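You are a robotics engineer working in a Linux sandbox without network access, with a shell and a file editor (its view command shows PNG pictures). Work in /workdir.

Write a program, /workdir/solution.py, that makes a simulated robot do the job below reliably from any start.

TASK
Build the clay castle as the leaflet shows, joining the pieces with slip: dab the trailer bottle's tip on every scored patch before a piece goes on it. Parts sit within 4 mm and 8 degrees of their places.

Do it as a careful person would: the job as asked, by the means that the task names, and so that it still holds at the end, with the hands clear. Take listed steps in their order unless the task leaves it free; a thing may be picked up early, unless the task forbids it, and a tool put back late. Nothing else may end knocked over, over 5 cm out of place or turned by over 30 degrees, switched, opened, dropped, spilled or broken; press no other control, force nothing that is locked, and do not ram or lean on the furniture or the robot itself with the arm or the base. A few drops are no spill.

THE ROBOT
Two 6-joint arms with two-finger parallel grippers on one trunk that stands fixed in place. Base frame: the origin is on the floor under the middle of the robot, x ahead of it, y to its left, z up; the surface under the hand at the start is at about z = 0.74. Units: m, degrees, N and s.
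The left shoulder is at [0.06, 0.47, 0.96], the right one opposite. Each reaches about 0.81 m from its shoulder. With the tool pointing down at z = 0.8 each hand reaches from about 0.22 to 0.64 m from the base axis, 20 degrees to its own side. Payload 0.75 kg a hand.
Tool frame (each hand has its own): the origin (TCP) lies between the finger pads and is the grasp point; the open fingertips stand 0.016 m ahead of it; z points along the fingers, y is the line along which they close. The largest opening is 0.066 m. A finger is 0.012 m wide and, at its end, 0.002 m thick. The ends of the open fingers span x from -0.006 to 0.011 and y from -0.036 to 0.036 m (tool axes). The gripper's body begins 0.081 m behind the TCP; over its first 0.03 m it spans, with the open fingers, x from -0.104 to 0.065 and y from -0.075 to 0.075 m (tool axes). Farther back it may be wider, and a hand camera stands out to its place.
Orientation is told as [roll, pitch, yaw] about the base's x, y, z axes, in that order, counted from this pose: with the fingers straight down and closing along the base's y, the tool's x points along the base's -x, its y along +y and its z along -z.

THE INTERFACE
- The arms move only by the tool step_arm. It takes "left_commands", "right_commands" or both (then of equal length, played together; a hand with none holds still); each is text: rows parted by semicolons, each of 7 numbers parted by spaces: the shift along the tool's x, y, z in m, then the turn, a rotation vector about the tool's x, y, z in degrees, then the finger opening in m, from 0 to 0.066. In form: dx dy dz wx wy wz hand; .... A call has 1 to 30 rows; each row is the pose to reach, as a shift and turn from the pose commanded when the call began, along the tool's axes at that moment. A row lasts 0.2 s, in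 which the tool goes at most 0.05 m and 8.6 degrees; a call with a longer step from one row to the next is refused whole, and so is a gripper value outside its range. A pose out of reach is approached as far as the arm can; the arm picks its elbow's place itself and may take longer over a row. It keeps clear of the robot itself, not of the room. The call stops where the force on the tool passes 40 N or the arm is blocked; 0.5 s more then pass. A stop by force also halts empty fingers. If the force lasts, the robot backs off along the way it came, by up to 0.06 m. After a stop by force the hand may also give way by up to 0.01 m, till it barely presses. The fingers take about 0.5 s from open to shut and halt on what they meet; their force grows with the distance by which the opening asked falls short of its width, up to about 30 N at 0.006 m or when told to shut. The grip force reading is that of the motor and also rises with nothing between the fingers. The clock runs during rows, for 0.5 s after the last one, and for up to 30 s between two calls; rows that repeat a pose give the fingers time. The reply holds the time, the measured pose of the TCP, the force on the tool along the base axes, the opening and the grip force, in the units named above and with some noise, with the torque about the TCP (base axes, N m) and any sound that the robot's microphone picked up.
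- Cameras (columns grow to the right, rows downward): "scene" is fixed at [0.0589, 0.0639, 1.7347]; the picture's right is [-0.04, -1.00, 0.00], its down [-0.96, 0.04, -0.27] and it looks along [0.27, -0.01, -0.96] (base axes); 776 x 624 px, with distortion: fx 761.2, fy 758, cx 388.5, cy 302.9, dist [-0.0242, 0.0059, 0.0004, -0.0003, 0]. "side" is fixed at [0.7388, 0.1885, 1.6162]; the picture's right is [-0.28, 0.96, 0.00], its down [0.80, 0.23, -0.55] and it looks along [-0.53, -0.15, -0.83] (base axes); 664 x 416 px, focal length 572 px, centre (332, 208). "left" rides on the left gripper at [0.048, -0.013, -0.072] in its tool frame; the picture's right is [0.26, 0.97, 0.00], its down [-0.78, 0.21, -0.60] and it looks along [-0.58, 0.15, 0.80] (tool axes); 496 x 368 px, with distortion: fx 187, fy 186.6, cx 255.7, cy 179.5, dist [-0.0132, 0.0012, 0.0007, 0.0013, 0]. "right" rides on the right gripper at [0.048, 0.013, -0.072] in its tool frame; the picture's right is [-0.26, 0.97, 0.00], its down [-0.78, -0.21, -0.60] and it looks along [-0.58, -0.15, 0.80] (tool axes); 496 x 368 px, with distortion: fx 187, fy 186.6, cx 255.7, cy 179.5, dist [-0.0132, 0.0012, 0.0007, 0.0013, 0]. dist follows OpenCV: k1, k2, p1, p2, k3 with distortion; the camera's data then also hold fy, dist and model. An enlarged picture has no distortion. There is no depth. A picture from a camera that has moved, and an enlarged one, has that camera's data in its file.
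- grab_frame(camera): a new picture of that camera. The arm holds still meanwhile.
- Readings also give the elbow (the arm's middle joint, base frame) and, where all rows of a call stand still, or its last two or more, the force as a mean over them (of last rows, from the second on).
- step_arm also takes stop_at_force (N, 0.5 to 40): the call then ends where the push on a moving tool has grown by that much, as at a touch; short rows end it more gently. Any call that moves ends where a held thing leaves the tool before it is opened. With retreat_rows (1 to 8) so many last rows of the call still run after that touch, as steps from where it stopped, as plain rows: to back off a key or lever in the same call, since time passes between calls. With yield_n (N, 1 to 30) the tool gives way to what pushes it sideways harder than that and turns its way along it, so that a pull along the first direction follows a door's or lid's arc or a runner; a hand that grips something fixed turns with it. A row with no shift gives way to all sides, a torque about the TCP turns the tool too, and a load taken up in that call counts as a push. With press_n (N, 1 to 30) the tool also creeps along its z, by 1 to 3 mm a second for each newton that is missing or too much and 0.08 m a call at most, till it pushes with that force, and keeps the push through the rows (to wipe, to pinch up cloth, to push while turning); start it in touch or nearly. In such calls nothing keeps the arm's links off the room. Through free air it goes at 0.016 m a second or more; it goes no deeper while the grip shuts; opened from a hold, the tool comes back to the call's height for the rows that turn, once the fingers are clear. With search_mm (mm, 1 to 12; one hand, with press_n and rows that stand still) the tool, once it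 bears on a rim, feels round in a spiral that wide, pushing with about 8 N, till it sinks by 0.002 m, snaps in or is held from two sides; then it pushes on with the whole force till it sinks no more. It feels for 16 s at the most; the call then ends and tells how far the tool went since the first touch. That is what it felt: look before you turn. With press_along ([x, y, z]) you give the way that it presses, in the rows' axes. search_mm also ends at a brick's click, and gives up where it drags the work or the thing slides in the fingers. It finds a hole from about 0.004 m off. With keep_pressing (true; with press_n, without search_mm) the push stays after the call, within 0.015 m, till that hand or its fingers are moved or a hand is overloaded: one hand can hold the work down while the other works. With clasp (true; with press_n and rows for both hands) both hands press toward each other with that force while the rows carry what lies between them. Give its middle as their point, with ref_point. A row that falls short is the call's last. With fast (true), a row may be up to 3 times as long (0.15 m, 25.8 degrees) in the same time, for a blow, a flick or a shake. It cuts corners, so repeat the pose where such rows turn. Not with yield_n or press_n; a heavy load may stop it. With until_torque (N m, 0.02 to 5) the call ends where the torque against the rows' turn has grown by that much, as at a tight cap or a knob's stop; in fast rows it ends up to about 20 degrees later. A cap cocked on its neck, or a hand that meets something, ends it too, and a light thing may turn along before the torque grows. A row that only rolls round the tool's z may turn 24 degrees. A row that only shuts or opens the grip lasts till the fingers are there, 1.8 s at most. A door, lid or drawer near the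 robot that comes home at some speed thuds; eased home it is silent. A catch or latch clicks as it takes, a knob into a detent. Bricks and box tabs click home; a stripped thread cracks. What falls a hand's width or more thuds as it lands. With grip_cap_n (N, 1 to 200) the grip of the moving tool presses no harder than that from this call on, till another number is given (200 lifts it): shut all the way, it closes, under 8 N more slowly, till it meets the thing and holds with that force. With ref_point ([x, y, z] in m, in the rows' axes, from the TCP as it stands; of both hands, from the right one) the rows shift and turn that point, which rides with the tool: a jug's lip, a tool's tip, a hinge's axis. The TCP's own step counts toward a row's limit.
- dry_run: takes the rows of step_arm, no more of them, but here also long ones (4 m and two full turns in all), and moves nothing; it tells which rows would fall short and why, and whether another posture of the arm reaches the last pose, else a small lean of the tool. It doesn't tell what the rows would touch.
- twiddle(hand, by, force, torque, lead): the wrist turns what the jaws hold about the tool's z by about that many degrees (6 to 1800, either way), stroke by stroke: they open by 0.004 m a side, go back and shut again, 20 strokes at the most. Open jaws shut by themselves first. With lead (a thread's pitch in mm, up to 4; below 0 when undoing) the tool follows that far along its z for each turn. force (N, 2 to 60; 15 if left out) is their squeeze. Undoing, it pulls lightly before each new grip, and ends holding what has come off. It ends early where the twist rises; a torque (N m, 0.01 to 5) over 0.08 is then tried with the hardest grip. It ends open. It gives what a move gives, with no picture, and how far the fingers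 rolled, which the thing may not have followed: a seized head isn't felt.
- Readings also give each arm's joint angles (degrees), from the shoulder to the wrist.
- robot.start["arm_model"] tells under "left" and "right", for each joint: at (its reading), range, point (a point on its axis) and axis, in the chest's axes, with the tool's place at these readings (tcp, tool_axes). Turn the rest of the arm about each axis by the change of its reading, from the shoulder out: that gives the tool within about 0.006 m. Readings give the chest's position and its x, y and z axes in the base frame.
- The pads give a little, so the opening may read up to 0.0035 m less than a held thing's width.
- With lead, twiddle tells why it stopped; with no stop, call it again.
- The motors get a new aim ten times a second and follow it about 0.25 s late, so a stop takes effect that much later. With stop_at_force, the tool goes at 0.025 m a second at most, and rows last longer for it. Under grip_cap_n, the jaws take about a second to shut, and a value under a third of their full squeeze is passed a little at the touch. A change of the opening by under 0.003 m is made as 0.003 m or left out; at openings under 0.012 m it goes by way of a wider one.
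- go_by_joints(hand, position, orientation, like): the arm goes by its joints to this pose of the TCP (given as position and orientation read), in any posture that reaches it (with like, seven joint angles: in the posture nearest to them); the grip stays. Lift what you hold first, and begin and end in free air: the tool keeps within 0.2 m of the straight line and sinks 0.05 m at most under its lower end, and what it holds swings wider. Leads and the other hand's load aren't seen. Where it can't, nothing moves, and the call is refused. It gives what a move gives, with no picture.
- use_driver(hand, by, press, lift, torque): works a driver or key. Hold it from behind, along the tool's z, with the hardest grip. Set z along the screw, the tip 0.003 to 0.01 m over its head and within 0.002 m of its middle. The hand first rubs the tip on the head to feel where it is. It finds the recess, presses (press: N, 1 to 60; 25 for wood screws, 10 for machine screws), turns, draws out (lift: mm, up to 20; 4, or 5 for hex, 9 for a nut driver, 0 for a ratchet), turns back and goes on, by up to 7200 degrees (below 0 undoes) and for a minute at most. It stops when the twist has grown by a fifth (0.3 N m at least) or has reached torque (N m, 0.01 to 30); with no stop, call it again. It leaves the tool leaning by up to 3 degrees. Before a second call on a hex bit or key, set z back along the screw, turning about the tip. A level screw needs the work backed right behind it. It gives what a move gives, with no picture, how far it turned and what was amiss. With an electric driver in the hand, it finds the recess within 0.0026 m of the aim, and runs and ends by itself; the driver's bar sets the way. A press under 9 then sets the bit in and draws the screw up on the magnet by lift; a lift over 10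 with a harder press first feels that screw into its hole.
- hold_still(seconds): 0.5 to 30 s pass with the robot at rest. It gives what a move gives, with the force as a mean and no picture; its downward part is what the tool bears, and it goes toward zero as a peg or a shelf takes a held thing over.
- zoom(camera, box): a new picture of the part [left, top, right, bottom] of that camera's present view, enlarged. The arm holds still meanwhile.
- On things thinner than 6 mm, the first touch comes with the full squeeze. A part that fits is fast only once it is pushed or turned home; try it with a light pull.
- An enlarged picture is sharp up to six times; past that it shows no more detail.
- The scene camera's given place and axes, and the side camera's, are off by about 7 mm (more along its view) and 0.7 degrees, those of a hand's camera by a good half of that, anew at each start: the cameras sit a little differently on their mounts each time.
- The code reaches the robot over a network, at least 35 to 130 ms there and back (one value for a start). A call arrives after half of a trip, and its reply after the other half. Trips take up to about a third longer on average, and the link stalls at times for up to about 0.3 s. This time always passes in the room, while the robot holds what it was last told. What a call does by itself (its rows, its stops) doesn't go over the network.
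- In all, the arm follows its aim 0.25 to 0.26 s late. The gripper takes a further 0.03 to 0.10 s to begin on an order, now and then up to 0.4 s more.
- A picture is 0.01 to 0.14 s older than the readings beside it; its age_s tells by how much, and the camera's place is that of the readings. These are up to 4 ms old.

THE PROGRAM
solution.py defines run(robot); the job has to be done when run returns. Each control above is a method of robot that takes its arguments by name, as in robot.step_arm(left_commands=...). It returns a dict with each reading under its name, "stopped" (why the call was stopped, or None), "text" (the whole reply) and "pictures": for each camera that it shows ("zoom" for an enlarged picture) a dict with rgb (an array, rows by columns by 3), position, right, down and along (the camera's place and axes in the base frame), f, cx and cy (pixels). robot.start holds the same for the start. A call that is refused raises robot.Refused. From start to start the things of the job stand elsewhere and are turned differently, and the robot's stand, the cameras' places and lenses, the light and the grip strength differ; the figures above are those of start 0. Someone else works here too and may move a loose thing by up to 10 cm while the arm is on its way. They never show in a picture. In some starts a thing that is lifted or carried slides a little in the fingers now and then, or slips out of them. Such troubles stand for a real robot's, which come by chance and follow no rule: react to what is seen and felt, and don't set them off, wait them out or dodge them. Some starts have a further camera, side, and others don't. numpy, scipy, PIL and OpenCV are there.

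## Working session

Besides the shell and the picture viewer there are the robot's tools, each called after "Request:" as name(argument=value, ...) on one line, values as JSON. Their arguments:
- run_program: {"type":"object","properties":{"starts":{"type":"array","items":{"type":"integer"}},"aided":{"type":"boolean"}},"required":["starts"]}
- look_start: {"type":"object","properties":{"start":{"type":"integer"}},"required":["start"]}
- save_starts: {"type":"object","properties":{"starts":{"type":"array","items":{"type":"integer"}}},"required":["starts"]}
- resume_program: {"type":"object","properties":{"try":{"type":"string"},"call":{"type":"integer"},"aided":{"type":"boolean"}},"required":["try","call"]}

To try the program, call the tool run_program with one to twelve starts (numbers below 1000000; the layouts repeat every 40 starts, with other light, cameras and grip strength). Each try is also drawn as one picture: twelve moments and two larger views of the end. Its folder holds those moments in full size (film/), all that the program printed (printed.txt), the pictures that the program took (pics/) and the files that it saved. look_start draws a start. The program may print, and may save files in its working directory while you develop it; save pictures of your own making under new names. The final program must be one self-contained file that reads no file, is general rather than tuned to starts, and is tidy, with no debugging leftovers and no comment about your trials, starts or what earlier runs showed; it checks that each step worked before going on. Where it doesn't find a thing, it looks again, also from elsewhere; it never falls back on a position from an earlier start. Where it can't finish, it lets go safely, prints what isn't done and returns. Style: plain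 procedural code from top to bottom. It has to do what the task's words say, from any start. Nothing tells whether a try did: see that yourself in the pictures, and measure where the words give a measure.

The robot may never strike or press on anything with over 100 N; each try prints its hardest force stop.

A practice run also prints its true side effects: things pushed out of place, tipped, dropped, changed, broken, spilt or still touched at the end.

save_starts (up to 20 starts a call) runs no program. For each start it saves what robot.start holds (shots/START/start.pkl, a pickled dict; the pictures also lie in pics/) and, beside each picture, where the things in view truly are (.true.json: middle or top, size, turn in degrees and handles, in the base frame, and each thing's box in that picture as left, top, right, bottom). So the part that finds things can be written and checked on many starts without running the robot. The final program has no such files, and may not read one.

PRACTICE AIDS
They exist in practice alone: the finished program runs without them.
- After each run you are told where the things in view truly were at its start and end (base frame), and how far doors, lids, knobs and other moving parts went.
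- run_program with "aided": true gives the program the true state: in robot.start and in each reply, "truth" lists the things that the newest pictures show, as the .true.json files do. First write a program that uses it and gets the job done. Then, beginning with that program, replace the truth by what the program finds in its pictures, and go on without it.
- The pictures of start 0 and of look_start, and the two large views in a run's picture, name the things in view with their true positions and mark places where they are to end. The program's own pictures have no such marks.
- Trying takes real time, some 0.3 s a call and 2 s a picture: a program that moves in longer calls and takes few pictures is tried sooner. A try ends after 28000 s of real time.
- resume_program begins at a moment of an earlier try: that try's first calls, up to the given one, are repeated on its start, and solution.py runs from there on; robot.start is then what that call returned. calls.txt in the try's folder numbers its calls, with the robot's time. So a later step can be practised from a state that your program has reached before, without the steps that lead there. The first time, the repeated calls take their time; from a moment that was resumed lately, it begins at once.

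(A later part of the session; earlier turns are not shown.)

```bash
cd /workdir; cat dev/pa_build.py
```

```text
# ---------------------------------------------------------------- picking up and setting down

FLOOR_ENDS = np.array([(x, y, 9) for x in (-95, 95) for y in (-30, 0, 30)]) * MM


def clearing_height(piece, tool):
    """How far the fingers must rise from this grasp to be well over the piece."""
    return corners_of(piece)[:, 2].max() - apply(tool, [0, 0, 16 * MM])[2] + 20 * MM


def closed_grip(piece, tool):
    """How a piece sits once the fingers have closed on it from this pose: centred, and flat against the pads."""
    seen = inverse(piece.T) @ tool
    closing, pads = seen[:3, 1], apply(seen, PADS)
    square = closing * (np.abs(closing) == np.abs(closing).max() if piece.shape.turns else np.array([1, 1, 0]))
    square /= np.linalg.norm(square)
    slide = square * (square @ (piece.shape.middle - pads))
    return inverse(twisted(seen, np.r_[slide, rot_vector(rot_between(closing, square))], pads))


def close_on(arm, piece, width):
    set_fingers(arm, 0)
    if not -5 * MM < arm.opening - width < 3 * MM:
        set_fingers(arm, max(width, arm.opening) + 14 * MM)
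        piece.lost = True
        raise Trouble(f"the fingers did not close on the {piece.kind}")
    arm.held, arm.width, arm.jolted = piece, width, not piece.flat
    arm.grip = arm.first_grip = closed_grip(piece, tool_at(arm))


def pick(piece, carry, measured=False):
    """Look at the piece from just above, come down around it, close and lift."""
    arm, grasp = carry.arm, carry.grasp
    for thing in present():
        if thing.missed:
            if among(thing, WORLD.pieces):
                refute(thing)
            raise Trouble(f"the {thing.kind} seems to have moved")
    use_arm(arm)
    arm.asked = roomy_opening(piece.T @ grasp, carry.span, without(present(), piece) + [WORLD.leaflet, PLATFORM])
    way = way_out(piece.T @ grasp)
    above = min(clearing_height(piece, piece.T @ grasp), 0.06) * way
    variant = piece.variants[:1]
    for _ in range(3):
        approach(arm, shifted(piece.T @ grasp, above))
        look(arm, [] if measured else [piece], corners_of(piece))
        if variant and variant[0] is not piece.variants[0]:
            raise Trouble(f"the {piece.kind} lies another way up than it seemed")
        distance, angle = miss_of(tool_at(arm), shifted(piece.T @ grasp, above))
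        if distance < 4 * MM and angle < 5 * DEG:
            break
    for attempt in range(3):
        settle(arm, joints_for(arm, piece.T @ grasp), way=way)
        miss = tool_at(arm)[:3, 3] - (piece.T @ grasp)[:3, 3]
        if miss @ way > 7 * MM or attempt == 2 and np.linalg.norm(miss) > 4 * MM:
            raise Trouble(f"the fingers did not get around the {piece.kind}")
        if np.linalg.norm(miss - (miss @ way) * way) < 1.3 * MM and abs(miss @ way) < 1.6 * MM:
            break
    close_on(arm, piece, carry.width)
    if piece is WORLD.bottle:
        back_off(arm, 0.085 * way)
    else:  # A piece that does not lie flat may rest on a round tool, which a brisk lift would set rolling.
        back_off(arm, 0.03 * way, gently=not piece.flat)


def touch_down(arm, tool, before=()):
    """Lower the tool to this pose and on, till what it holds bears lightly. Gives the height where it touched."""
    for depth in np.array([2.5, 4.7, 7.0, 9.5]) * MM:
        short = settle(arm, joints_for(arm, shifted(tool, -depth * UP)), before, touch=True)
        if short > 1.3 * MM:
            return short - depth
        before = ()
    raise Trouble(f"the {arm.held.kind} met nothing where it should")


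def release(arm, place):
    """Stop pressing, open the fingers, and leave the piece level on its place."""
    piece = arm.held
    send(arm, [links(arm, arm.q - expected_lag(arm, arm.q, 0.3 * arm.way))[2]])
    tool = tool_at(arm)
    T = tool @ arm.grip
    piece.T = pose(rot_between(T[:3, :3] @ place[2, :3], UP) @ T[:3, :3], [*T[:2, 3], place[2, 3]])
    piece.flat, piece.sure, piece.rivals = piece is not WORLD.bottle, True, []
    arm.held = None
    set_fingers(arm, roomy_opening(tool, arm.width, without(present(), piece) + [WORLD.leaflet]))


def rise_from(arm, piece):
    tool = tool_at(arm)
    back_off(arm, np.clip(clearing_height(piece, tool), 0.02, 0.06) * way_out(tool))


def hover_over(arm, anchor, places, rise, aside, extras=0.0):
    """Carry the held thing over the best of these places (in the anchor's frame) and look. Gives that place."""
    grip = None
    for attempt in range(3):
        if grip is not arm.first_grip:
            grip, place = arm.first_grip, places[best_place(arm, anchor.T @ places, rise, extras)]
        above = rise * UP + anchor.T[:3, :3] @ aside
        if anchor is WORLD.floor and attempt == 0:
            view_castle(arm, shifted(anchor.T @ place @ inverse(arm.grip), above - 0.02 * UP))
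        approach(arm, shifted(anchor.T @ place @ inverse(arm.grip), above))
        look_at_place(arm, anchor, place)
        distance, angle = miss_of(tool_at(arm) @ arm.grip, shifted(anchor.T @ place, above))
        if distance < 3.5 * MM and angle < 5 * DEG:
            break
    return place


def held_corners(arm):
    return apply(tool_at(arm) @ arm.grip, arm.held.shape.corners)


def look_at_place(arm, anchor, place):
    points = [held_corners(arm), apply(anchor.T @ place, arm.held.shape.corners)]
    points += [corners_of(anchor)] * (anchor is not WORLD.board)
    look(arm, [anchor] * (anchor is WORLD.stand), np.vstack(points), 0.55)
    if anchor.missed:
        raise Trouble(f"the {anchor.kind} seems to have moved")


def go_over(arm, tool, spots):
    """Go to a place above this tool pose from which the camera shows the most of these spots of the castle."""
    points, things = apply(WORLD.floor.T, spots), present() + WORLD.fixtures
    sideways = (-105, -75, -45, -30, -15, 0, 15, 30, 45, 75, 105)
    moves = np.array(list(itertools.product(sideways, sideways, (28, 70), (0, 22))))
    tools = np.array([shifted(tool @ pose(rot_y(move[3] * DEG)), move[:3] * MM) for move in moves])

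    def hindrance(i):
        return unseen_from(arm, tools[i], points, things) if gap(with_load(arm, tools[i]), things) > 9 * MM else np.inf

    cost = np.linalg.norm(moves[:, :3], axis=1) / 60 + moves[:, 3] / 22 + 0.2 * discomfort(arm, tools)
    best, total = cheapest(cost, hindrance)
    goal = joints_for(arm, tools[best]) if total < np.inf else lifted(arm, joints_for(arm, tool), 0.03)
    drive(arm, way_to(arm, goal) + [(goal, 3), (goal, 1)])


def view_castle(arm, tool):
    """Measure the castle's pose from a place above this tool pose where the floor's rim shows well.
    If the load hides too much of it, the things around it serve as marks."""
    go_over(arm, tool, FLOOR_ENDS)
    floor, points = WORLD.floor, np.vstack([held_corners(arm), corners_of(WORLD.floor)])
    try:
        look(arm, [floor], points, 0.55)
    except Trouble:
        if floor.seen > 25 and floor.match < 0.6:
            raise
        look(arm, [], points, 0.9)


def put_down(arm, anchor, places, rise=0.025, extras=0.0):
    """Set the held thing down on the board or in the stand."""
    piece, place = arm.held, hover_over(arm, anchor, places, rise, np.zeros(3), extras)
    tool = anchor.T @ place @ inverse(arm.grip)
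    if touch_down(arm, tool, [(joints_for(arm, shifted(tool, 0.5 * rise * UP)), 3)]) > 9 * MM:
        raise Trouble(f"the {arm.held.kind} met something on its way down")
    release(arm, anchor.T @ place)
    piece.lost = piece.kind in SELF_RIGHTING and tilt_of(piece.T) > 20 * DEG
    rise_from(arm, piece)
    if piece.lost:
        raise Trouble(f"the {piece.kind} was let go leaning and has to be found again")


def put_away(arm):
    """Free the hand: the bottle goes into its stand, a piece onto the board."""
    piece = arm.held
    if piece is WORLD.bottle:
        likes = likes_of(piece.shape)
        return put_down(arm, WORLD.stand, IN_STAND @ likes, 0.082, 6 * (1 - likes[:, 0, 0]) ** 0.5)
    places, extras = free_places(piece, present(), True)
    likes = likes_of(piece.shape)
    places = (inverse(WORLD.board.T) @ places[:, None] @ likes).reshape(-1, 4, 4)
    put_down(arm, WORLD.board, places, extras=3 * np.repeat(extras, len(likes)))


def lay_down(arm):
    """The last resort for a thing that sits badly in the fingers: lower it by feel on a free place, and let go."""
    piece = arm.held
    places, costs = free_places(body("cone", np.eye(4)), present(), False)
    tools = np.array([pose(tool_at(arm)[:3, :3], T[:3, 3] + (0.03 + 2 * piece.shape.radius) * UP) for T in places])
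    tool = tools[np.argmin(3 * costs + discomfort(arm, tools))] if len(places) else tool_at(arm)
    approach(arm, tool)
    while settle(arm, joints_for(arm, tool), touch=True) < 3 * MM and tool[2, 3] > BOARD_Z + 0.02:
        tool = shifted(tool, -5 * MM * UP)
    piece.lost, arm.held = True, None
    set_fingers(arm, WIDEST)
    back_off(arm, 0.06 * UP)


def free_hand(arm):
    for _ in range(3):
        try:
            return put_away(arm)
        except Trouble:
            if arm.held is None:
                raise
            back_off(arm, 0.02 * UP)
    lay_down(arm)
    raise Trouble(f"the {arm.name} hand could only lay down what it held")


def move_on_board(piece, carry):
    pick(piece, carry)
    put_down(carry.arm, WORLD.board, inverse(WORLD.board.T) @ carry.place @ likes_of(piece.shape))
    look(carry.arm, [piece], corners_of(piece))


def clear_away(points, works_without):
    """Move the loose piece away that keeps the hand from these points; works_without(pieces) tells which it is."""
    def distance(place):
        return np.linalg.norm((points - place)[:, :2], axis=1).min()

    loose = sorted((t for t in present() if among(t, WORLD.pieces)), key=lambda t: distance(middle_of(t)))
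    for count, blocker in enumerate(loose[:6], 1):
        if works_without(loose[:count]):
            inspect(blocker)
            near = without(present(), blocker)
            places, costs = free_places(blocker, near, False)
            costs += [12 * max(1 - distance(T[:3, 3]) / 0.17, 0) for T in places]
            carry = route(blocker, places, costs, 0.04, near) if len(places) else None
            if carry:
                move_on_board(blocker, carry)
            return carry is not None
    return False


def bring_near(piece, goal, rise, ghosts=()):
    """Set a piece down anew, as often as needed, till one carry takes it to the goal. Gives that carry.

    ghosts stand in for pieces that will be in the castle by then."""
    def route_without(pieces):
        return route(piece, [goal], [0], rise, without(present(), piece, *pieces) + list(ghosts))

    for _ in range(7):
        inspect(piece)
        carry = route_without([])
        if carry is None:
            if not clear_away(np.array([middle_of(piece), goal[:3, 3]]), route_without):
                break
        elif carry.last:
            return carry
        else:
            move_on_board(piece, carry)
    piece.lost = True
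    raise Trouble(f"no grasp takes the {piece.kind} to its place")


def aim_of(step):
    """The step's place, drawn half way toward where the pieces under it sit, and kept clear of those beside it."""
    offsets = [patch.under.seat[:3, 3] - patch.under.place[:3, 3] for patch in step.patches]
    aim = shifted(step.place, np.mean(offsets, 0) * [0.5, 0.5, 0])
    beside = [body(other.kind, other.seat) for other in joined_steps() if other.place[2, 3] == step.place[2, 3]]
    for _ in range(3):
        if gap([body(step.kind, aim)], beside) < 1.1 * MM:
            aim = shifted(aim, step.aside / 10)
    return aim


def bring_to_castle(arm, step):
    """Carry the held piece to just above its place in the castle, and look. Gives that place."""
    piece, floor = arm.held, WORLD.floor
    place = hover_over(arm, floor, aim_of(step) @ likes_of(piece.shape), step.rise, step.aside)
    tool = floor.T @ place @ inverse(arm.grip)
    beside = joints_for(arm, shifted(tool, 20 * MM * UP + floor.T[:3, :3] @ step.aside))
    if settle(arm, joints_for(arm, shifted(tool, 6 * MM * UP)), [(beside, 1 + int(step.rise / 0.012))]) > 10 * MM:
        raise Trouble(f"the {piece.kind} met something on its way down")
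    look_at_place(arm, floor, place)
    if not stays_wet(step, 0):
        raise Trouble(f"the slip for the {piece.kind} has dried")
    return place


def set_on_castle(arm, step, place):
    """Set the held piece on its place and let go. The slip soon takes hold, so it is lifted again only if the arm
    has brought it down well askew."""
    piece, floor = arm.held, WORLD.floor
    step.tried, lead = piece, (shoulder_of(arm) - floor.T[:3, 3]) * [1, 1, 0] / 1400  # Pressing bends the arm outward.
    for allowed in np.array([1.8, 2.3, 3.0, np.inf]) * MM + step.slack:
        height = touch_down(arm, shifted(floor.T @ place @ inverse(arm.grip), lead))
        if height > 12 * MM:
            raise Trouble(f"the {piece.kind} met something on its way down")
        if abs(height) > 3.5 * MM and allowed < np.inf:  # The touch tells better than the pictures how low it hangs.
            arm.grip = arm.first_grip = inverse(tool_at(arm)) @ shifted(tool_at(arm) @ arm.grip, -height * UP)
            arm.jolted = True
            look_at_place(arm, floor, place)
        elif is_near(piece.kind, tool_at(arm) @ arm.grip, floor.T @ place, allowed):
            break
        else:
            lead = np.clip(lead - 0.4 * (tool_at(arm) @ arm.grip - floor.T @ place)[:3, 3] * [1, 1, 0], -2 * MM, 2 * MM)
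    release(arm, floor.T @ place)


def shows_off_place(arm, piece, place):
    """Whether a look past the opened fingers shows the piece clearly, and off this place."""
    try:
        look(arm, [piece, WORLD.floor], corners_of(piece, WORLD.floor), 0.55, widest=1.0)
    except Trouble:
        return False
    return piece.seen > 90 and not is_near(piece.kind, piece.T, WORLD.floor.T @ place, 2.5 * MM)


def lift_off(piece, carry):
    """Take a piece off the castle again. If its slip has set, the castle comes along and is put back: False."""
    arm, floor = carry.arm, WORLD.floor
    pick(piece, carry, True)
    place, rest, grip = piece.T, floor.T, arm.grip
    try:
        look(arm, [floor], np.vstack([held_corners(arm), corners_of(floor)]), 0.55, widest=1.0)
        free = miss_of(floor.T, rest)[0] < 1.6 * MM
    except Trouble:
        free = False
    if not free:
        floor.T, arm.grip = rest, grip
        settle(arm, joints_for(arm, place @ inverse(grip)), touch=True)
        release(arm, place)
    return free


def set_anew(piece, carry, step, place, at_once):
    """Take the piece again, at once or with a new grasp, and set it on its place. False if its slip has set."""
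    arm, free = carry.arm, True
    try:
        if at_once:
            close_on(arm, piece, carry.width)
        else:
            free = lift_off(piece, carry)
        if free:
            set_on_castle(arm, step, place)
    except Trouble as trouble:
        if not piece.lost:
            raise
        print(f"{WORLD.time:.0f} s: {trouble}")
< truncated lines 335-402 >
...freedoms,
        [PLATFORM, WORLD.leaflet], without(present(), floor, *loose), 3, False)
    for piece, T in zip(pieces + loose, before):
        piece.T = twisted(T, 0.6 * twist_between(T, piece.T) * (min(plate.firm, piece.match) > 0.45), T[:3, 3])
    for step, piece in zip(steps, pieces):
        step.seat = inverse(floor.T) @ piece.T
    shape_castle()


def find_seat(arm, step, piece, sides):
    """How a loose piece stands on the step's place, seen from the first of these sides that tells; else None."""
    last = vars(piece).copy()
    if piece.lost or not is_seated(step, inverse(WORLD.floor.T) @ piece.T, 14 * MM):
        piece.T = WORLD.floor.T @ max(step.place @ likes_of(piece.shape),
                                      key=lambda place: np.sum((WORLD.floor.T @ place * piece.T)[:3, :3]))
    piece.lost, piece.flat, piece.sure, piece.known = False, True, True, True
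    for side in sides:
        try:
            measure_castle(arm, side, [piece])
        except Trouble:
            continue
        if is_seated(step, inverse(WORLD.floor.T) @ piece.T, 14 * MM):
            return inverse(WORLD.floor.T) @ piece.T
    vars(piece).update(last)
    return None


def review(step):
    """After a trouble, see whether the piece that was being set down stands on its patch; then its slip has set."""
    piece, arm, step.tried = step.tried, nearest_arm(apply(WORLD.floor.T, step.place[:3, 3])), None
    use_arm(arm)
    seat = find_seat(arm, step, piece, [-1, 1])
    if seat is not None:
        take_in(step, piece, seat)


# ---------------------------------------------------------------- slip

SLIP_LIFE, DRYING_TIME, SETTING_TIME, CARRY_TIME = 250.0, 360.0, 35.0, 35.0


def dab_spots(patch):
    x, y, z, half_x, half_y = patch
    if half_x == half_y:
        offsets = [(7 * MM * np.cos(a), 7 * MM * np.sin(a)) for a in np.array([90, 210, 330]) * DEG]
    else:
        reach = 0.75 * max(half_x, half_y)
        count = 5 if reach > 0.02 > z else 3
        offsets = np.outer(np.linspace(-reach, reach, count), [half_x > half_y, half_x < half_y])
    return np.array([(x + dx, y + dy, z) for dx, dy in offsets])


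def tip_in_view(arm, grip):
    arm.lens.T = arm.mount
    pixel = project(arm.lens, grip[:3, 3])
    return ((pixel > 8) & (pixel < arm.lens.size - 8)).all()


def dab_turn(arm, grip, spots, things):
    """How to hold the bottle at these spots: in reach, clear of the castle, its tip in view. Gives the cost too."""
    leans = [np.eye(3)] + [rot_about(np.array([np.cos(a), np.sin(a), 0]) * tilt * DEG)
                           for tilt in (8, 16, 24, 32, 42) for a in np.arange(12) * np.pi / 6]
    turns = np.array([lean @ rot_z(yaw * DEG) for lean in leans for yaw in range(0, 360, 15)])
    bottles = np.tile(np.eye(4), (len(turns), len(spots), 1, 1))
    bottles[..., :3, :3], bottles[..., :3, 3] = turns[:, None], spots
    tools = bottles @ inverse(grip)
    cost = hand_costs(arm, tools, 0.02).max(1) + (np.arccos(turns[:, 2, 2].clip(-1, 1)) / (28 * DEG)) ** 2
    cost += 0.2 * np.nan_to_num(np.abs(joints_for(arm, tools[:, 0]) - arm.q).max(1))

    def hindrance(i):
        near = 9 * MM
        for tool, T in zip(tools[i], bottles[i]):
            near = min(gap([body("bottle but its tip", T)], things, near),
                       gap(hand_solids(tool, 0.04), things, near + 3 * MM) - 3 * MM)
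            if near < 3 * MM:
                return np.inf
        unseen = hidden(apply(tools[i, 0], arm.mount[:3, 3]), spots + 3 * MM * UP, things, 1 * MM)
        return 4 * (1 - near / (9 * MM)) + 1.5 * unseen.mean()

    best, total = cheapest(cost, hindrance)
    return turns[best], total


def bottle_carry(arm, patches, left_out=()):
    """The grasp of the bottle in its stand that serves these patches best; None if none serves the first."""
    bottle, grasps = WORLD.bottle, grasps_of("bottle")
    things = without(present(), bottle, *left_out) + [WORLD.leaflet, PLATFORM]
    slants = np.arctan2(-grasps.T[:, 2, 0], -grasps.T[:, 2, 2]) / DEG
    likings = grasps.cost + np.abs(slants - 20) / 30 + [1.5 - 1.5 * tip_in_view(arm, inverse(T)) for T in grasps.T]
    best = Record(cost=np.inf)
    for g in sorted(np.flatnonzero((slants > 15) & (slants < 55)), key=lambda g: likings[g]):
        tools = bottle.T @ likes_of(bottle.shape) @ grasps.T[g]
        like, cost = cheapest(hand_costs(arm, tools, 0.085), lambda i: crowding(tools[i], 0.04, things, 0.085))
        cost = cost / 2 + likings[g]
        for k, spots in enumerate(patches):
            if cost < best.cost:
                trouble = dab_turn(arm, inverse(grasps.T[g]), spots, things)[1]
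                cost += max(trouble - 1.5, 0) if trouble < np.inf or k == 0 else 30
        if cost < best.cost:
            best = Record(arm=arm, grasp=inverse(bottle.T) @ tools[like], width=grasps.width[g], span=grasps.width[g],
                          cost=cost)
    return best if best.cost < np.inf else None


def look_at_spots(arm, spots):
    """Look at spots of the castle and at the bottle in the hand."""
    return look(arm, [], np.vstack([apply(WORLD.floor.T, spots), held_corners(arm)]))


def is_bare(view, spot):
    """Whether the score lines still show on a spot of the castle; a drop of slip covers them."""
    grid = np.stack(np.meshgrid(*2 * [np.arange(-16, 17) * 0.4 * MM], [0.7 * MM]), -1)[:, :, 0]
    points, core = apply(WORLD.floor.T, spot + grid), np.s_[11:22, 11:22]
    pixels = project(view, points).astype(np.float32)
    if ((pixels[core] < 3) | (pixels[core] > view.size - 4)).any() or hidden(
            view.T[:3, 3], points[core].reshape(-1, 3), view.riders, 1.5 * MM).any():
        return False
    light = np.log(cv2.remap(view.rgb, pixels, None, cv2.INTER_CUBIC).mean(2).astype(np.float32) + 10)
    lines = cv2.morphologyEx(cv2.GaussianBlur(light, (0, 0), 0.7), cv2.MORPH_BLACKHAT, np.ones((7, 7), np.uint8))
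    return cv2.GaussianBlur(lines, (0, 0), 3.0)[core].min() > 0.06


def dab_patch(arm, patch):
    """Touch the patch's spots with the bottle's tip till each shows a drop. False if the grip won't do."""
    floor, spots, stained = WORLD.floor, apply(patch.under.seat, patch.spots), patch.touched > 0
    R, cost = dab_turn(arm, arm.grip, apply(floor.T, spots), present() + [WORLD.leaflet, PLATFORM])
    if cost == np.inf:
        return False
    # A drop leaves the tip just before it touches, while the arm still swings a little about its waist.
    swing = 3 * MM * arm.side * np.cross(UP, floor.T[:3, 3] - shoulder_of(arm))

    def tool_for(spot, height):
        return pose(R, apply(floor.T, spot) - swing + height * UP) @ inverse(arm.grip)

    spots = np.array(sorted(spots, key=lambda spot: -gap([body("bottle but its tip", tool_for(spot, 0) @ arm.grip)],
                                                         [floor], 9 * MM)))
    view_castle(arm, tool_for(spots[0], 0))
    for attempt in range(3):
        approach(arm, tool_for(spots[0], 8 * MM))
        look_at_spots(arm, spots)
        depth, before = (1.2 + attempt) * MM, ()
        for spot in spots:
            patch.touched = WORLD.time
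            short = settle(arm, joints_for(arm, tool_for(spot, -depth)), before, touch=True)
            if short > 8 * MM:
                raise Trouble("the bottle met something on its way down")
            depth -= 0.5 * (short - 1 * MM)
            before = [(joints_for(arm, shifted(tool_at(arm), 9 * MM * UP)), 2)]
        grip = arm.first_grip
        back_off(arm, 15 * MM * UP)
        go_over(arm, tool_for(spots[-1], 0), spots)
        view = look_at_spots(arm, spots)
        if miss_of(grip, arm.first_grip)[1] > 6 * DEG:
            raise Trouble("the bottle has swung in the fingers")
        # Dried drops look like fresh ones, so a stained patch is gone over twice.
        bare = sum(is_bare(view, spot) for spot in spots) + (stained and attempt == 0)
        if bare <= (0, len(spots) // 2, len(spots) - 1)[attempt]:
            return True
    raise Trouble("no slip comes onto a patch")


def bring_bottle_home():
    if not bottle_is_home():
        carry = bring_near(WORLD.bottle, WORLD.stand.T @ IN_STAND, 0.082)
        pick(WORLD.bottle, carry)
        put_away(carry.arm)


def dab(patches):
    """Take the bottle, dab these patches, and put it back; with a new grasp where one does not serve for all.
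    Fresh slip does not take on stale drops, so those have to dry first."""
    bottle, arm = WORLD.bottle, WORLD.arms[1]
    bring_bottle_home()
    wait_till(max(patch.touched for patch in patches) + DRYING_TIME)
    for _ in range(len(patches) + 2):
        spots = [apply(WORLD.floor.T @ patch.under.seat, patch.spots) for patch in patches]
        carry = bottle_carry(arm, spots)
        if carry is None:
            ends = np.array([spots[0][0], middle_of(bottle)])
            if not clear_away(ends, lambda pieces: bottle_carry(arm, spots[:1], pieces)):
                break
            continue
        pick(bottle, carry)
        while patches:
            wait_till(patches[0].under.joined + SETTING_TIME - 10)
            began = WORLD.time
            if not dab_patch(arm, patches[0]):
                break
            patches.pop(0).dabbed = began + 8
        put_away(arm)
        if not patches:
            return
    raise Trouble("the bottle cannot be brought to a patch")


def wait_till(time):
    while WORLD.time < time:
        take_readings(WORLD.robot.hold_still(seconds=float(np.clip(time - WORLD.time, 0.5, 30))))


# ---------------------------------------------------------------- the job

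def leaflet_steps():
    """The steps in the leaflet's order, in rounds that are dabbed together."""
    def step(kind, place, patches, rise=25, aside=(0, 0), yaw=0, slack=0):
        patches = [Record(under=under, spots=dab_spots(SHAPES[under.kind].scored[i]), dabbed=-np.inf, touched=-np.inf)
                   for under, i in patches]
        return Record(kind=kind, place=pose(rot_z(yaw * DEG), np.array(place) * MM), patches=patches, rise=rise * MM,
                      aside=np.r_[aside, 0] * MM, slack=slack * MM, tried=None, seat=None, joined=None)

    floor = Record(kind="floor", place=np.eye(4), seat=np.eye(4), joined=-np.inf)
    back = step("window wall", (0, 22.5, 10), [(floor, 0)])
    sides = [step("short wall", (37 * x, 0, 10), [(floor, i)], 68, (0, -4), 90) for x, i in ((-1, 1), (1, 2))]
    front = step("gate wall", (0, -22.5, 10), [(floor, 3), (floor, 4)], 68, (0, -4))
    roof = step("roof", (0, 0, 65.3), [(back, 0), (front, 0)], slack=0.7)  # Its two patches take hold soon.
    turret = step("turret", (0, 0, 75.5), [(roof, 0)])
    spire = step("spire", (0, 0, 103.7), [(turret, 0)])
    towers = [step("tower", (68.3 * x, 0, 10), [(floor, i)], 75, (4 * x, 0)) for x, i in ((-1, 5), (1, 6))]
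    cones = [step("cone", (68.3 * x, 0, 80.2), [(tower, 0)], 25, (2 * x, 0)) for x, tower in zip((-1, 1), towers)]
    return [[back, *sides, front], [roof], [turret], [spire, *towers], cones]


def stays_wet(step, seconds):
    return all(WORLD.time + seconds - patch.dabbed < SLIP_LIFE for patch in step.patches)


def build_round(steps):
    """Lay the round's pieces ready, dab their patches, and join as many as the slip stays wet for."""
    if steps[0].tried is not None:
        return review(steps[0])
    for piece in WORLD.pieces:
        if not piece.lost:
            inspect(piece)
    chosen, ghosts = [], []
    for step in steps:
        goal = WORLD.floor.T @ step.place
        free = [t for t in without(WORLD.pieces, *chosen) if t.kind == step.kind and not t.lost]
        if not free:
            raise Trouble(f"a {step.kind} is not found")
        chosen.append(min(free, key=lambda t: np.linalg.norm(t.T[:3, 3] - goal[:3, 3])))
        bring_near(chosen[-1], goal, step.rise, ghosts)
        ghosts.append(body(step.kind, goal))
    if not stays_wet(steps[0], CARRY_TIME):
        dab([patch for step in steps for patch in step.patches])
    for step, piece in zip(steps, chosen):
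        if not stays_wet(step, CARRY_TIME):
            return
        join(piece, bring_near(piece, WORLD.floor.T @ step.place, step.rise), step)


def recover():
    """At the start and after a trouble: get the hands out of the work, see where everything is, and free the hands."""
    for arm in WORLD.arms:
        arm.jolted = True
        if not arm.parked:
            if arm.held is None and arm.asked == 0:
                arm.asked = 20 * MM
            back_off(arm, (0.085 if arm.held is WORLD.bottle else 0.05) * UP)
    find_things()
    for arm in WORLD.arms:
        if arm.held is not None:
            for step in itertools.chain(*WORLD.rounds):
                step.tried = None if step.tried is arm.held else step.tried
            free_hand(arm)
    for thing in (WORLD.floor, WORLD.stand, WORLD.bottle):
        if thing.lost:
            raise Trouble(f"the {thing.kind} is not found")


def begin(robot):
    WORLD.robot, WORLD.board, WORLD.leaflet = robot, None, None
    WORLD.arms = [new_arm(name, robot.start) for name in ("left", "right")]
    take_readings(robot.start)
    WORLD.things = [body(kind, np.eye(4)) for kind in ("floor", "stand", "bottle", *LONG_WALLS, "roof", "turret",
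                                                       "spire", *2 * ["short wall", "tower", "cone"])]
    for thing in WORLD.things:
        thing.lost = True
    WORLD.floor, WORLD.stand, WORLD.bottle, *WORLD.pieces = WORLD.things
    WORLD.fixtures, WORLD.refuted = [TABLE, PLATFORM], []
    WORLD.rounds = leaflet_steps()


def work():
    """Do what is still to do, from wherever the job stands."""
    for arm in WORLD.arms:
        if arm.looks < 3:
            use_arm(arm)
    for steps in WORLD.rounds:
        while steps[-1].joined is None:
            build_round([step for step in steps if step.joined is None])
    bring_bottle_home()


def finish():
    """Leave the hands empty and clear of the work, let the last join set, and tell what is not done."""
    for arm, _ in itertools.product(WORLD.arms, range(3)):
        try:
            if arm.held is not None:
                free_hand(arm)
            park(arm)
        except (Trouble, WORLD.robot.Refused, ValueError) as trouble:
            print(f"{WORLD.time:.0f} s: {trouble}")
    steps = list(itertools.chain(*WORLD.rounds))
    wait_till(max(step.joined or 0 for step in steps) + SETTING_TIME)
    for step in steps:
        if not (step.joined and is_seated(step, step.seat, 4.2 * MM)):
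            print(f"Not done: a {step.kind} {'sits off its place' if step.joined else 'is not on the castle'}.")
    if WORLD.bottle.lost or not bottle_is_home():
        print("Not done: the bottle is not in its stand.")


def run(robot):
    begin(robot)
    for _ in range(20):
        try:
            recover()
            work()
            break
        except (Trouble, robot.Refused, ValueError) as trouble:
            print(f"{WORLD.time:.0f} s: {trouble}")
    finish()
```

```bash
cd /workdir; sed -n 333,405p dev/pa_build.py
```

```text
            raise
        print(f"{WORLD.time:.0f} s: {trouble}")
    rise_from(arm, piece)
    return free


def join(piece, carry, step):
    """Carry a piece to its place and look at it from above. One that stands off is set anew."""
    arm, floor = carry.arm, WORLD.floor
    pick(piece, carry)
    place = bring_to_castle(arm, step)
    set_on_castle(arm, step, place)
    if piece.kind == "short wall" and shows_off_place(arm, piece, place):  # In the fingers it showed only edge on.
        set_anew(piece, carry, step, place, True)
    else:
        rise_from(arm, piece)
    for allowed in np.array([3.3, 3.8, np.inf]) * MM + step.slack:
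        side = 1 if apply(inverse(floor.T) @ tool_at(arm), arm.mount[:3, 3])[1] > 0 else -1
        seat = find_seat(arm, step, piece, [side, -side])
        if seat is None:
            piece.lost = True
            raise Trouble(f"the {piece.kind} is not seen on the castle")
        if is_seated(step, seat, allowed) or not set_anew(piece, carry, step, place, False):
            break
    take_in(step, piece, seat)
    measure_castle(arm, -side)


def is_near(kind, T, goal, allowed):
    twist = twist_between(goal, T)
    return (np.linalg.norm(twist[:2]) < allowed and abs(twist[2]) < 4 * MM and np.linalg.norm(twist[3:5]) < 5 * DEG
            and abs(twist[5]) * (SHAPES[kind].turns > 0) < 1.5 * DEG + allowed * 1.2 * DEG / MM)


def is_seated(step, seat, allowed):
    return any(is_near(step.kind, seat, place, allowed) for place in step.place @ likes_of(SHAPES[step.kind]))


def joined_steps():
    return [step for step in itertools.chain(*WORLD.rounds) if step.joined]


def shape_castle():
    """The floor's solid takes in the pieces that are joined to it."""
    parts = [convex(apply(step.seat, part.corners) / MM)
             for step in joined_steps() for part in SHAPES[step.kind].parts]
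    WORLD.floor.shape = SHAPES["floor"] = solid(BARE_FLOOR.parts + parts, turns=1)


def take_in(step, piece, seat):
    """From now on the piece is part of the castle."""
    step.seat, step.joined = seat, WORLD.time
    WORLD.things, WORLD.pieces = without(WORLD.things, piece), without(WORLD.pieces, piece)
    shape_castle()


def measure_castle(arm, side, loose=()):
    """Look at the castle from above one side, and measure the seats of its pieces, and the poses of loose ones
    that stand on it, against the floor's rim."""
    floor, steps, loose = WORLD.floor, joined_steps(), list(loose)
    corners = corners_of(floor, *loose)
    height = corners[:, 2].max() - floor.T[2, 3]
    middle = apply(floor.T, [0, 0, 0.5 * height])
    marks = np.vstack([apply(floor.T, FLOOR_ENDS)] + [apply(t.T, [0, 0, t.shape.height]) for t in 2 * loose])
    go_view(arm, middle, 0.15 + 0.5 * height, UP + 0.4 * side * floor.T[:3, 1], marks)
    view = look(arm, loose + [floor], corners, 0.4, widest=3.2)
    plate, pieces = body("bare floor", floor.T), [body(step.kind, floor.T @ step.seat) for step in steps]
    freedoms = [freedom([piece], loose_spread(piece, 0.7)) for piece in pieces + loose]
    before = [piece.T for piece in pieces + loose]
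    fit(view, [plate] + pieces + loose, [freedom(None, spread(2, 0.25), middle)] + freedoms,
        [PLATFORM, WORLD.leaflet], without(present(), floor, *loose), 3, False)
    for piece, T in zip(pieces + loose, before):
        piece.T = twisted(T, 0.6 * twist_between(T, piece.T) * (min(plate.firm, piece.match) > 0.45), T[:3, 3])
```

```bash
cd /workdir; cat dev/p7_look.py
```

```text
# ---------------------------------------------------------------- looking with a hand camera

def corners_of(*things):
    return np.vstack([apply(t.T, t.shape.corners) for t in things])


def hand_view(arm, points, least=0.5):
    """An enlarged picture of the hand's camera that holds these points, and at least that share of its field."""
    lens, tool = arm.lens, tool_at(arm)
    lens.T = tool @ arm.mount
    pixels = project(lens, points)
    low, high = np.clip([pixels.min(0) - 18, pixels.max(0) + 18], 0, lens.size)
    size = (lens.size * np.clip(((high - low) / lens.size).max(), least, 0.9)).astype(int)
    corner = np.clip((low + high - size) / 2, 0, lens.size - size).astype(int)
    reply = WORLD.robot.zoom(camera=arm.name, box=[int(n) for n in (*corner, *(corner + size))])
    view = view_of(reply["pictures"]["zoom"])
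    view.T = lens.T
    view.riders = hand_solids(tool, arm.opening + MM * (arm.held is not None))[:2]
    return view


def find_fingers(arm):
    """Measure how the camera sits against the open fingers."""
    set_fingers(arm, WIDEST)
    tool = tool_at(arm)
    view = hand_view(arm, apply(tool, np.array([[0, -0.04, 0], [0, 0.04, 0]])), 0.4)
    fingers, view.riders = view.riders, []
    for finger in fingers:
        finger.shape = solid(finger.shape.parts[:1])
    match = fit(view, fingers, [freedom(None, spread(3, 0.35), view.T[:3, 3].copy())], step=3)
    if match > 0.55:
        arm.mount = inverse(tool) @ view.T
    return match > 0.55


def colours_of(view, thing, others):
    """The picture's colours at points of a thing that the others do not hide."""
    points = apply(thing.T, inner_points(thing.shape, 80))
    pixels = project(view, points[~hidden(view.T[:3, 3], points, without(others, thing), 2 * MM)]).astype(int)
    pixels = pixels[((pixels >= 0) & (pixels < view.size)).all(1)]
    return channels(view)[pixels[:, 1], pixels[:, 0]]


def best_fit(view, things, focus, freedoms_for, tries, clay=None, **options):
    """Fit, try by try, till all agrees well. A try is a width of the freedoms and, if any, another pose for the
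    first focus to start from. With clay, that focus must have this colour. Gives the best quality and freedoms."""
    movers = [view] + view.riders + things
    start, best = [t.T for t in movers], (-1.0,)
    for width, rival in tries:
        for thing, T in zip(movers, start):
            thing.T = T
        if rival is not None:
            focus[0].T = rival
        freedoms = freedoms_for(width)
        overall = fit(view, things, freedoms, **options)
        quality = min([overall + 0.15] + [min(t.match * min(t.seen / 25, 1), t.firm + 0.3) for t in focus])
        quality -= 0.02 * width
        if clay is not None:
            tints = clay_tint(colours_of(view, focus[0], view.riders), clay)
            quality *= min(tints.sum() / (0.7 * len(tints) + 1), 1)
        if quality > best[0]:
            best = (quality, freedoms, [t.T for t in movers], [(t.seen, t.match, t.firm) for t in things])
        if quality > (0.68 if rival is None else 0.85):
            break
    for thing, T in zip(movers, best[2]):
        thing.T = T
    for thing, marks in zip(things, best[3]):
        thing.seen, thing.match, thing.firm = marks
    return best[:2]


def fit_held(arm, view):
    """Measure how the held thing sits in the fingers; it may have slid down or, after a jolt, swung about the pads.
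    Where other things cover much of it, the last measure counts for more than this picture."""
    held, tool = arm.held, tool_at(arm)
    held.T, pads = tool @ arm.grip, apply(tool, PADS)
    free, shown = (len(edge_points(view, held, 3, [held], view.riders + screens)[0]) for screens in ([], present()))
    if shown < min(0.6 * free, 120):
        view.riders.append(held)
        return
    covered = shown < 0.85 * free
    start, best, shift = tool @ (arm.grip if covered else arm.first_grip), (0.35, None), 0.6 if covered else 1.5
    # Each try: the swing that it starts from, how far it may have shifted, swung and sunk, and what speaks against it.
    # A wall shows only edge on, so that wrong poses fit it more easily.
    odds = 0.06 + 0.09 * ("wall" in held.kind) + 0.06 * covered
    tries = [(0, shift, 1.7 * shift, shift, 0), (0, shift, 1.7 * shift, 6, 0.8 * odds)]
    tries += [(swung, 2, 4, 3, odds + 0.1 * (not arm.jolted)) for swung in (0, 9, -9, 18, -18, 27, -27, 36, -36)]
    for count, (swung, shift, swing, sink, odds) in enumerate(tries):
        held.T = twisted(start, np.r_[0, 0, 0, swung * DEG * tool[:3, 1]], pads)
        factor = np.c_[spread([shift, 0.5, shift], [1.2, swing, 1.2], tool[:3, :3]), np.r_[sink * MM * UP, 0, 0, 0]]
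        fit(view, [held], [freedom([held], factor, pads)], present(), step=3)
        quality = 0.7 * held.match * min(held.seen / min(0.6 * shown, 50), 1) + 0.3 * (1 - held.amiss) - odds
        if quality > best[0]:
            best = (quality, held.T)
        if best[0] > (0.45 if count and not arm.jolted else 0.7):
            break
    if best[1] is None:
        raise Trouble(f"the {held.kind} is not seen in the fingers")
    held.T, arm.jolted = best[1], held is WORLD.bottle
    arm.grip = inverse(tool) @ held.T
    distance, angle = miss_of(arm.grip, arm.first_grip)
    if distance > 4 * MM or angle > 4 * DEG:
        arm.first_grip = arm.grip
    view.riders.append(held)


def loose_spread(thing, width):
    """How far a thing may be from where it was last seen."""
    if thing.flat:
        turn = min(2.5, 0.07 / thing.shape.radius) * (thing.shape.turns > 0)
        return seat_spread(thing, 1.8 * width, turn * width)
    return spread(3.0 * width, [6 * width, 6 * width, 6 * width * (thing.shape.turns > 0)], thing.T[:3, :3])


def camera_doubt(arm):
    """Let the local part of the arm's error fade with the way gone; gives how the errors move the tool."""
    kept = np.exp(-np.linalg.norm(arm.q - arm.last_look) / (25 * DEG)) if arm.last_look is not None else 1.0
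    scale = np.r_[np.ones(18), np.full(6, kept)]
    arm.error, arm.last_look = arm.error * scale, arm.q
    arm.doubt = arm.doubt * np.outer(scale, scale) + np.diag(ERROR_SPREAD ** 2 * (1.001 - scale ** 2))
    tool = tool_at(arm)
    return np.array([twist_between(tool, tool_at(arm, error=arm.error + 1e-5 * e)) / 1e-5 for e in np.eye(24)]).T


def look(arm, focus, points, least=0.5, rivals=(), widest=2.5):
    """Take a picture of these points and fit all that it shows. This corrects the arm's error, the grip, and
    the poses of the things in focus. Out of focus, the castle's floor is the steadiest mark."""
    J = camera_doubt(arm)
    tool = tool_at(arm)
    view = hand_view(arm, points, least)
    if arm.held is not None:
        fit_held(arm, view)
    camera, S = view.T, J @ arm.doubt @ J.T
    things = view.things = [t for t in present() + [WORLD.board]
                            if among(t, focus) or len(edge_points(view, t, 8, plain=True)[0]) > 5]
    before = [t.T for t in things]
    if not focus and sum(len(edge_points(view, t, 4, things, view.riders)[0]) for t in things) < 100:
        return view

    def freedoms_for(width):
        return [freedom(None, np.linalg.cholesky(S), tool[:3, 3])] + [
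            freedom([t], loose_spread(t, width if among(t, focus) else 0.35 if t is WORLD.floor else 0.8))
            for t in things]

    tries = [(1.5, T) for T in rivals] + [(w, None) for w in ((1, 1, widest, widest) if arm.looks > 1 else [1] * 8)]
    doubtful = focus and not focus[0].sure
    quality, freedoms = best_fit(view, things, focus, freedoms_for, tries, arm.clay if doubtful else None,
                                 screens=[PLATFORM, WORLD.leaflet])
    if quality < (0.5 if doubtful else 0.42):
        for thing, T in zip(things, before):
            thing.T = T
        arm.looks = min(arm.looks, 2)
        raise Trouble(f"the {focus[0].kind if focus else 'table'} is not where the {arm.name} hand expected it")
    if arm.clay is None and among(WORLD.floor, things) and WORLD.floor.seen * WORLD.floor.match > 40:
        colours = colours_of(view, WORLD.floor, things + view.riders)
        arm.clay = np.median(colours, 0) if len(colours) > 8 else None
    for thing, T in zip(things, before):
        fitted, kept = thing.T, among(thing, focus)
        if len(thing.variants) > 1 and thing.match > 0.6 and (kept or thing.flat and not thing.known):
            weigh(view, thing, things + view.riders)
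        if not kept and thing is not WORLD.floor:
            thing.T = T @ inverse(fitted) @ thing.T
        thing.missed = thing.seen > 60 and thing.match < 0.2
    tell_long_walls_apart()
    gain = arm.doubt @ J.T @ np.linalg.inv(S)
    for _ in range(3):
        arm.error = arm.error + gain @ twist_between(tool_at(arm), view.T @ inverse(camera) @ tool)
    arm.doubt = arm.doubt - gain @ (S - freedoms[0].covariance) @ gain.T
    arm.looks += 1
    return view


def unseen_from(arm, tool, points, things):
    """How many of these points the camera would not show from this pose of the tool."""
    arm.lens.T = tool @ arm.mount
    eye, pixels = arm.lens.T[:3, 3], project(arm.lens, points)
    unseen = hidden(eye, points, with_load(arm, tool), 6 * MM) | hidden(eye, points + 2 * MM * UP, things)
    return (unseen | ((pixels < 25) | (pixels > arm.lens.size - 25)).any(1)).sum()


def go_view(arm, point, distance, wanted, marks=np.zeros((0, 3))):
    """Bring the camera that far from a point, as nearly in the wanted direction from it as is comfortable,
    and with the marks in view."""
    leans = [np.eye(3)] + [rot_about(np.array([np.cos(a), np.sin(a), 0]) * tilt * DEG)
                           for tilt in (15, 30, 45) for a in np.arange(8) * np.pi / 4]
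    turns = np.array([lean @ rot_z(yaw * DEG) @ TOOL_DOWN for lean in leans for yaw in range(0, 360, 20)])
    sight = arm.mount[:3, :3] @ rot_x((20 if len(marks) else 12) * DEG) @ UP
    tools = np.tile(np.eye(4), (len(turns), 1, 1))
    tools[:, :3, :3], tools[:, :3, 3] = turns, point - turns @ (arm.mount[:3, 3] + distance * sight)
    cost = discomfort(arm, tools) + 5 * (1 + turns @ sight @ wanted / np.linalg.norm(wanted))
    cost += 0.3 * np.nan_to_num(np.abs(joints_for(arm, tools) - arm.q).max(1))
    things = present() + WORLD.fixtures

    def hindrance(i):
        eye = apply(tools[i], arm.mount[:3, 3])
        if gap(with_load(arm, tools[i]), things) < (22 if arm.looks else 29) * MM or hidden(
                eye, np.array([point + 0.04 * (eye - point) / distance]), without(things, TABLE)).any():
            return np.inf
        return 0.7 * unseen_from(arm, tools[i], marks, things)

    best, total = cheapest(cost, hindrance)
    if total == np.inf:
        raise Trouble(f"the {arm.name} hand finds no place to look from")
    goal = joints_for(arm, tools[best])
    drive(arm, way_to(arm, goal) + [(goal, 3), (goal, 1)])


def use_arm(arm):
    """Clear the other arm away; on first use, learn this one's errors from a few looks at the board."""
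    park(without(WORLD.arms, arm)[0])
    for attempt in range(7):
        if arm.looks >= 3 and arm.fingers_found:
            return
        point = apply(WORLD.board.T, [arm.side * (0.1, 0.0, 0.17)[attempt % 3], 0, 0.03])
        wanted = np.array([(-0.5, 0.0, 1), (-0.1, -0.8 * arm.side, 1), (-0.3, 0.4 * arm.side, 1)][attempt % 3])
        arm.asked = WIDEST
        go_view(arm, point, 0.25 if arm.looks else 0.3, wanted)
        arm.fingers_found = arm.fingers_found or find_fingers(arm)
        try:
            look(arm, [], point[None], 0.8)
        except Trouble:
            continue
    raise Trouble(f"the {arm.name} hand does not recognise the table")
```

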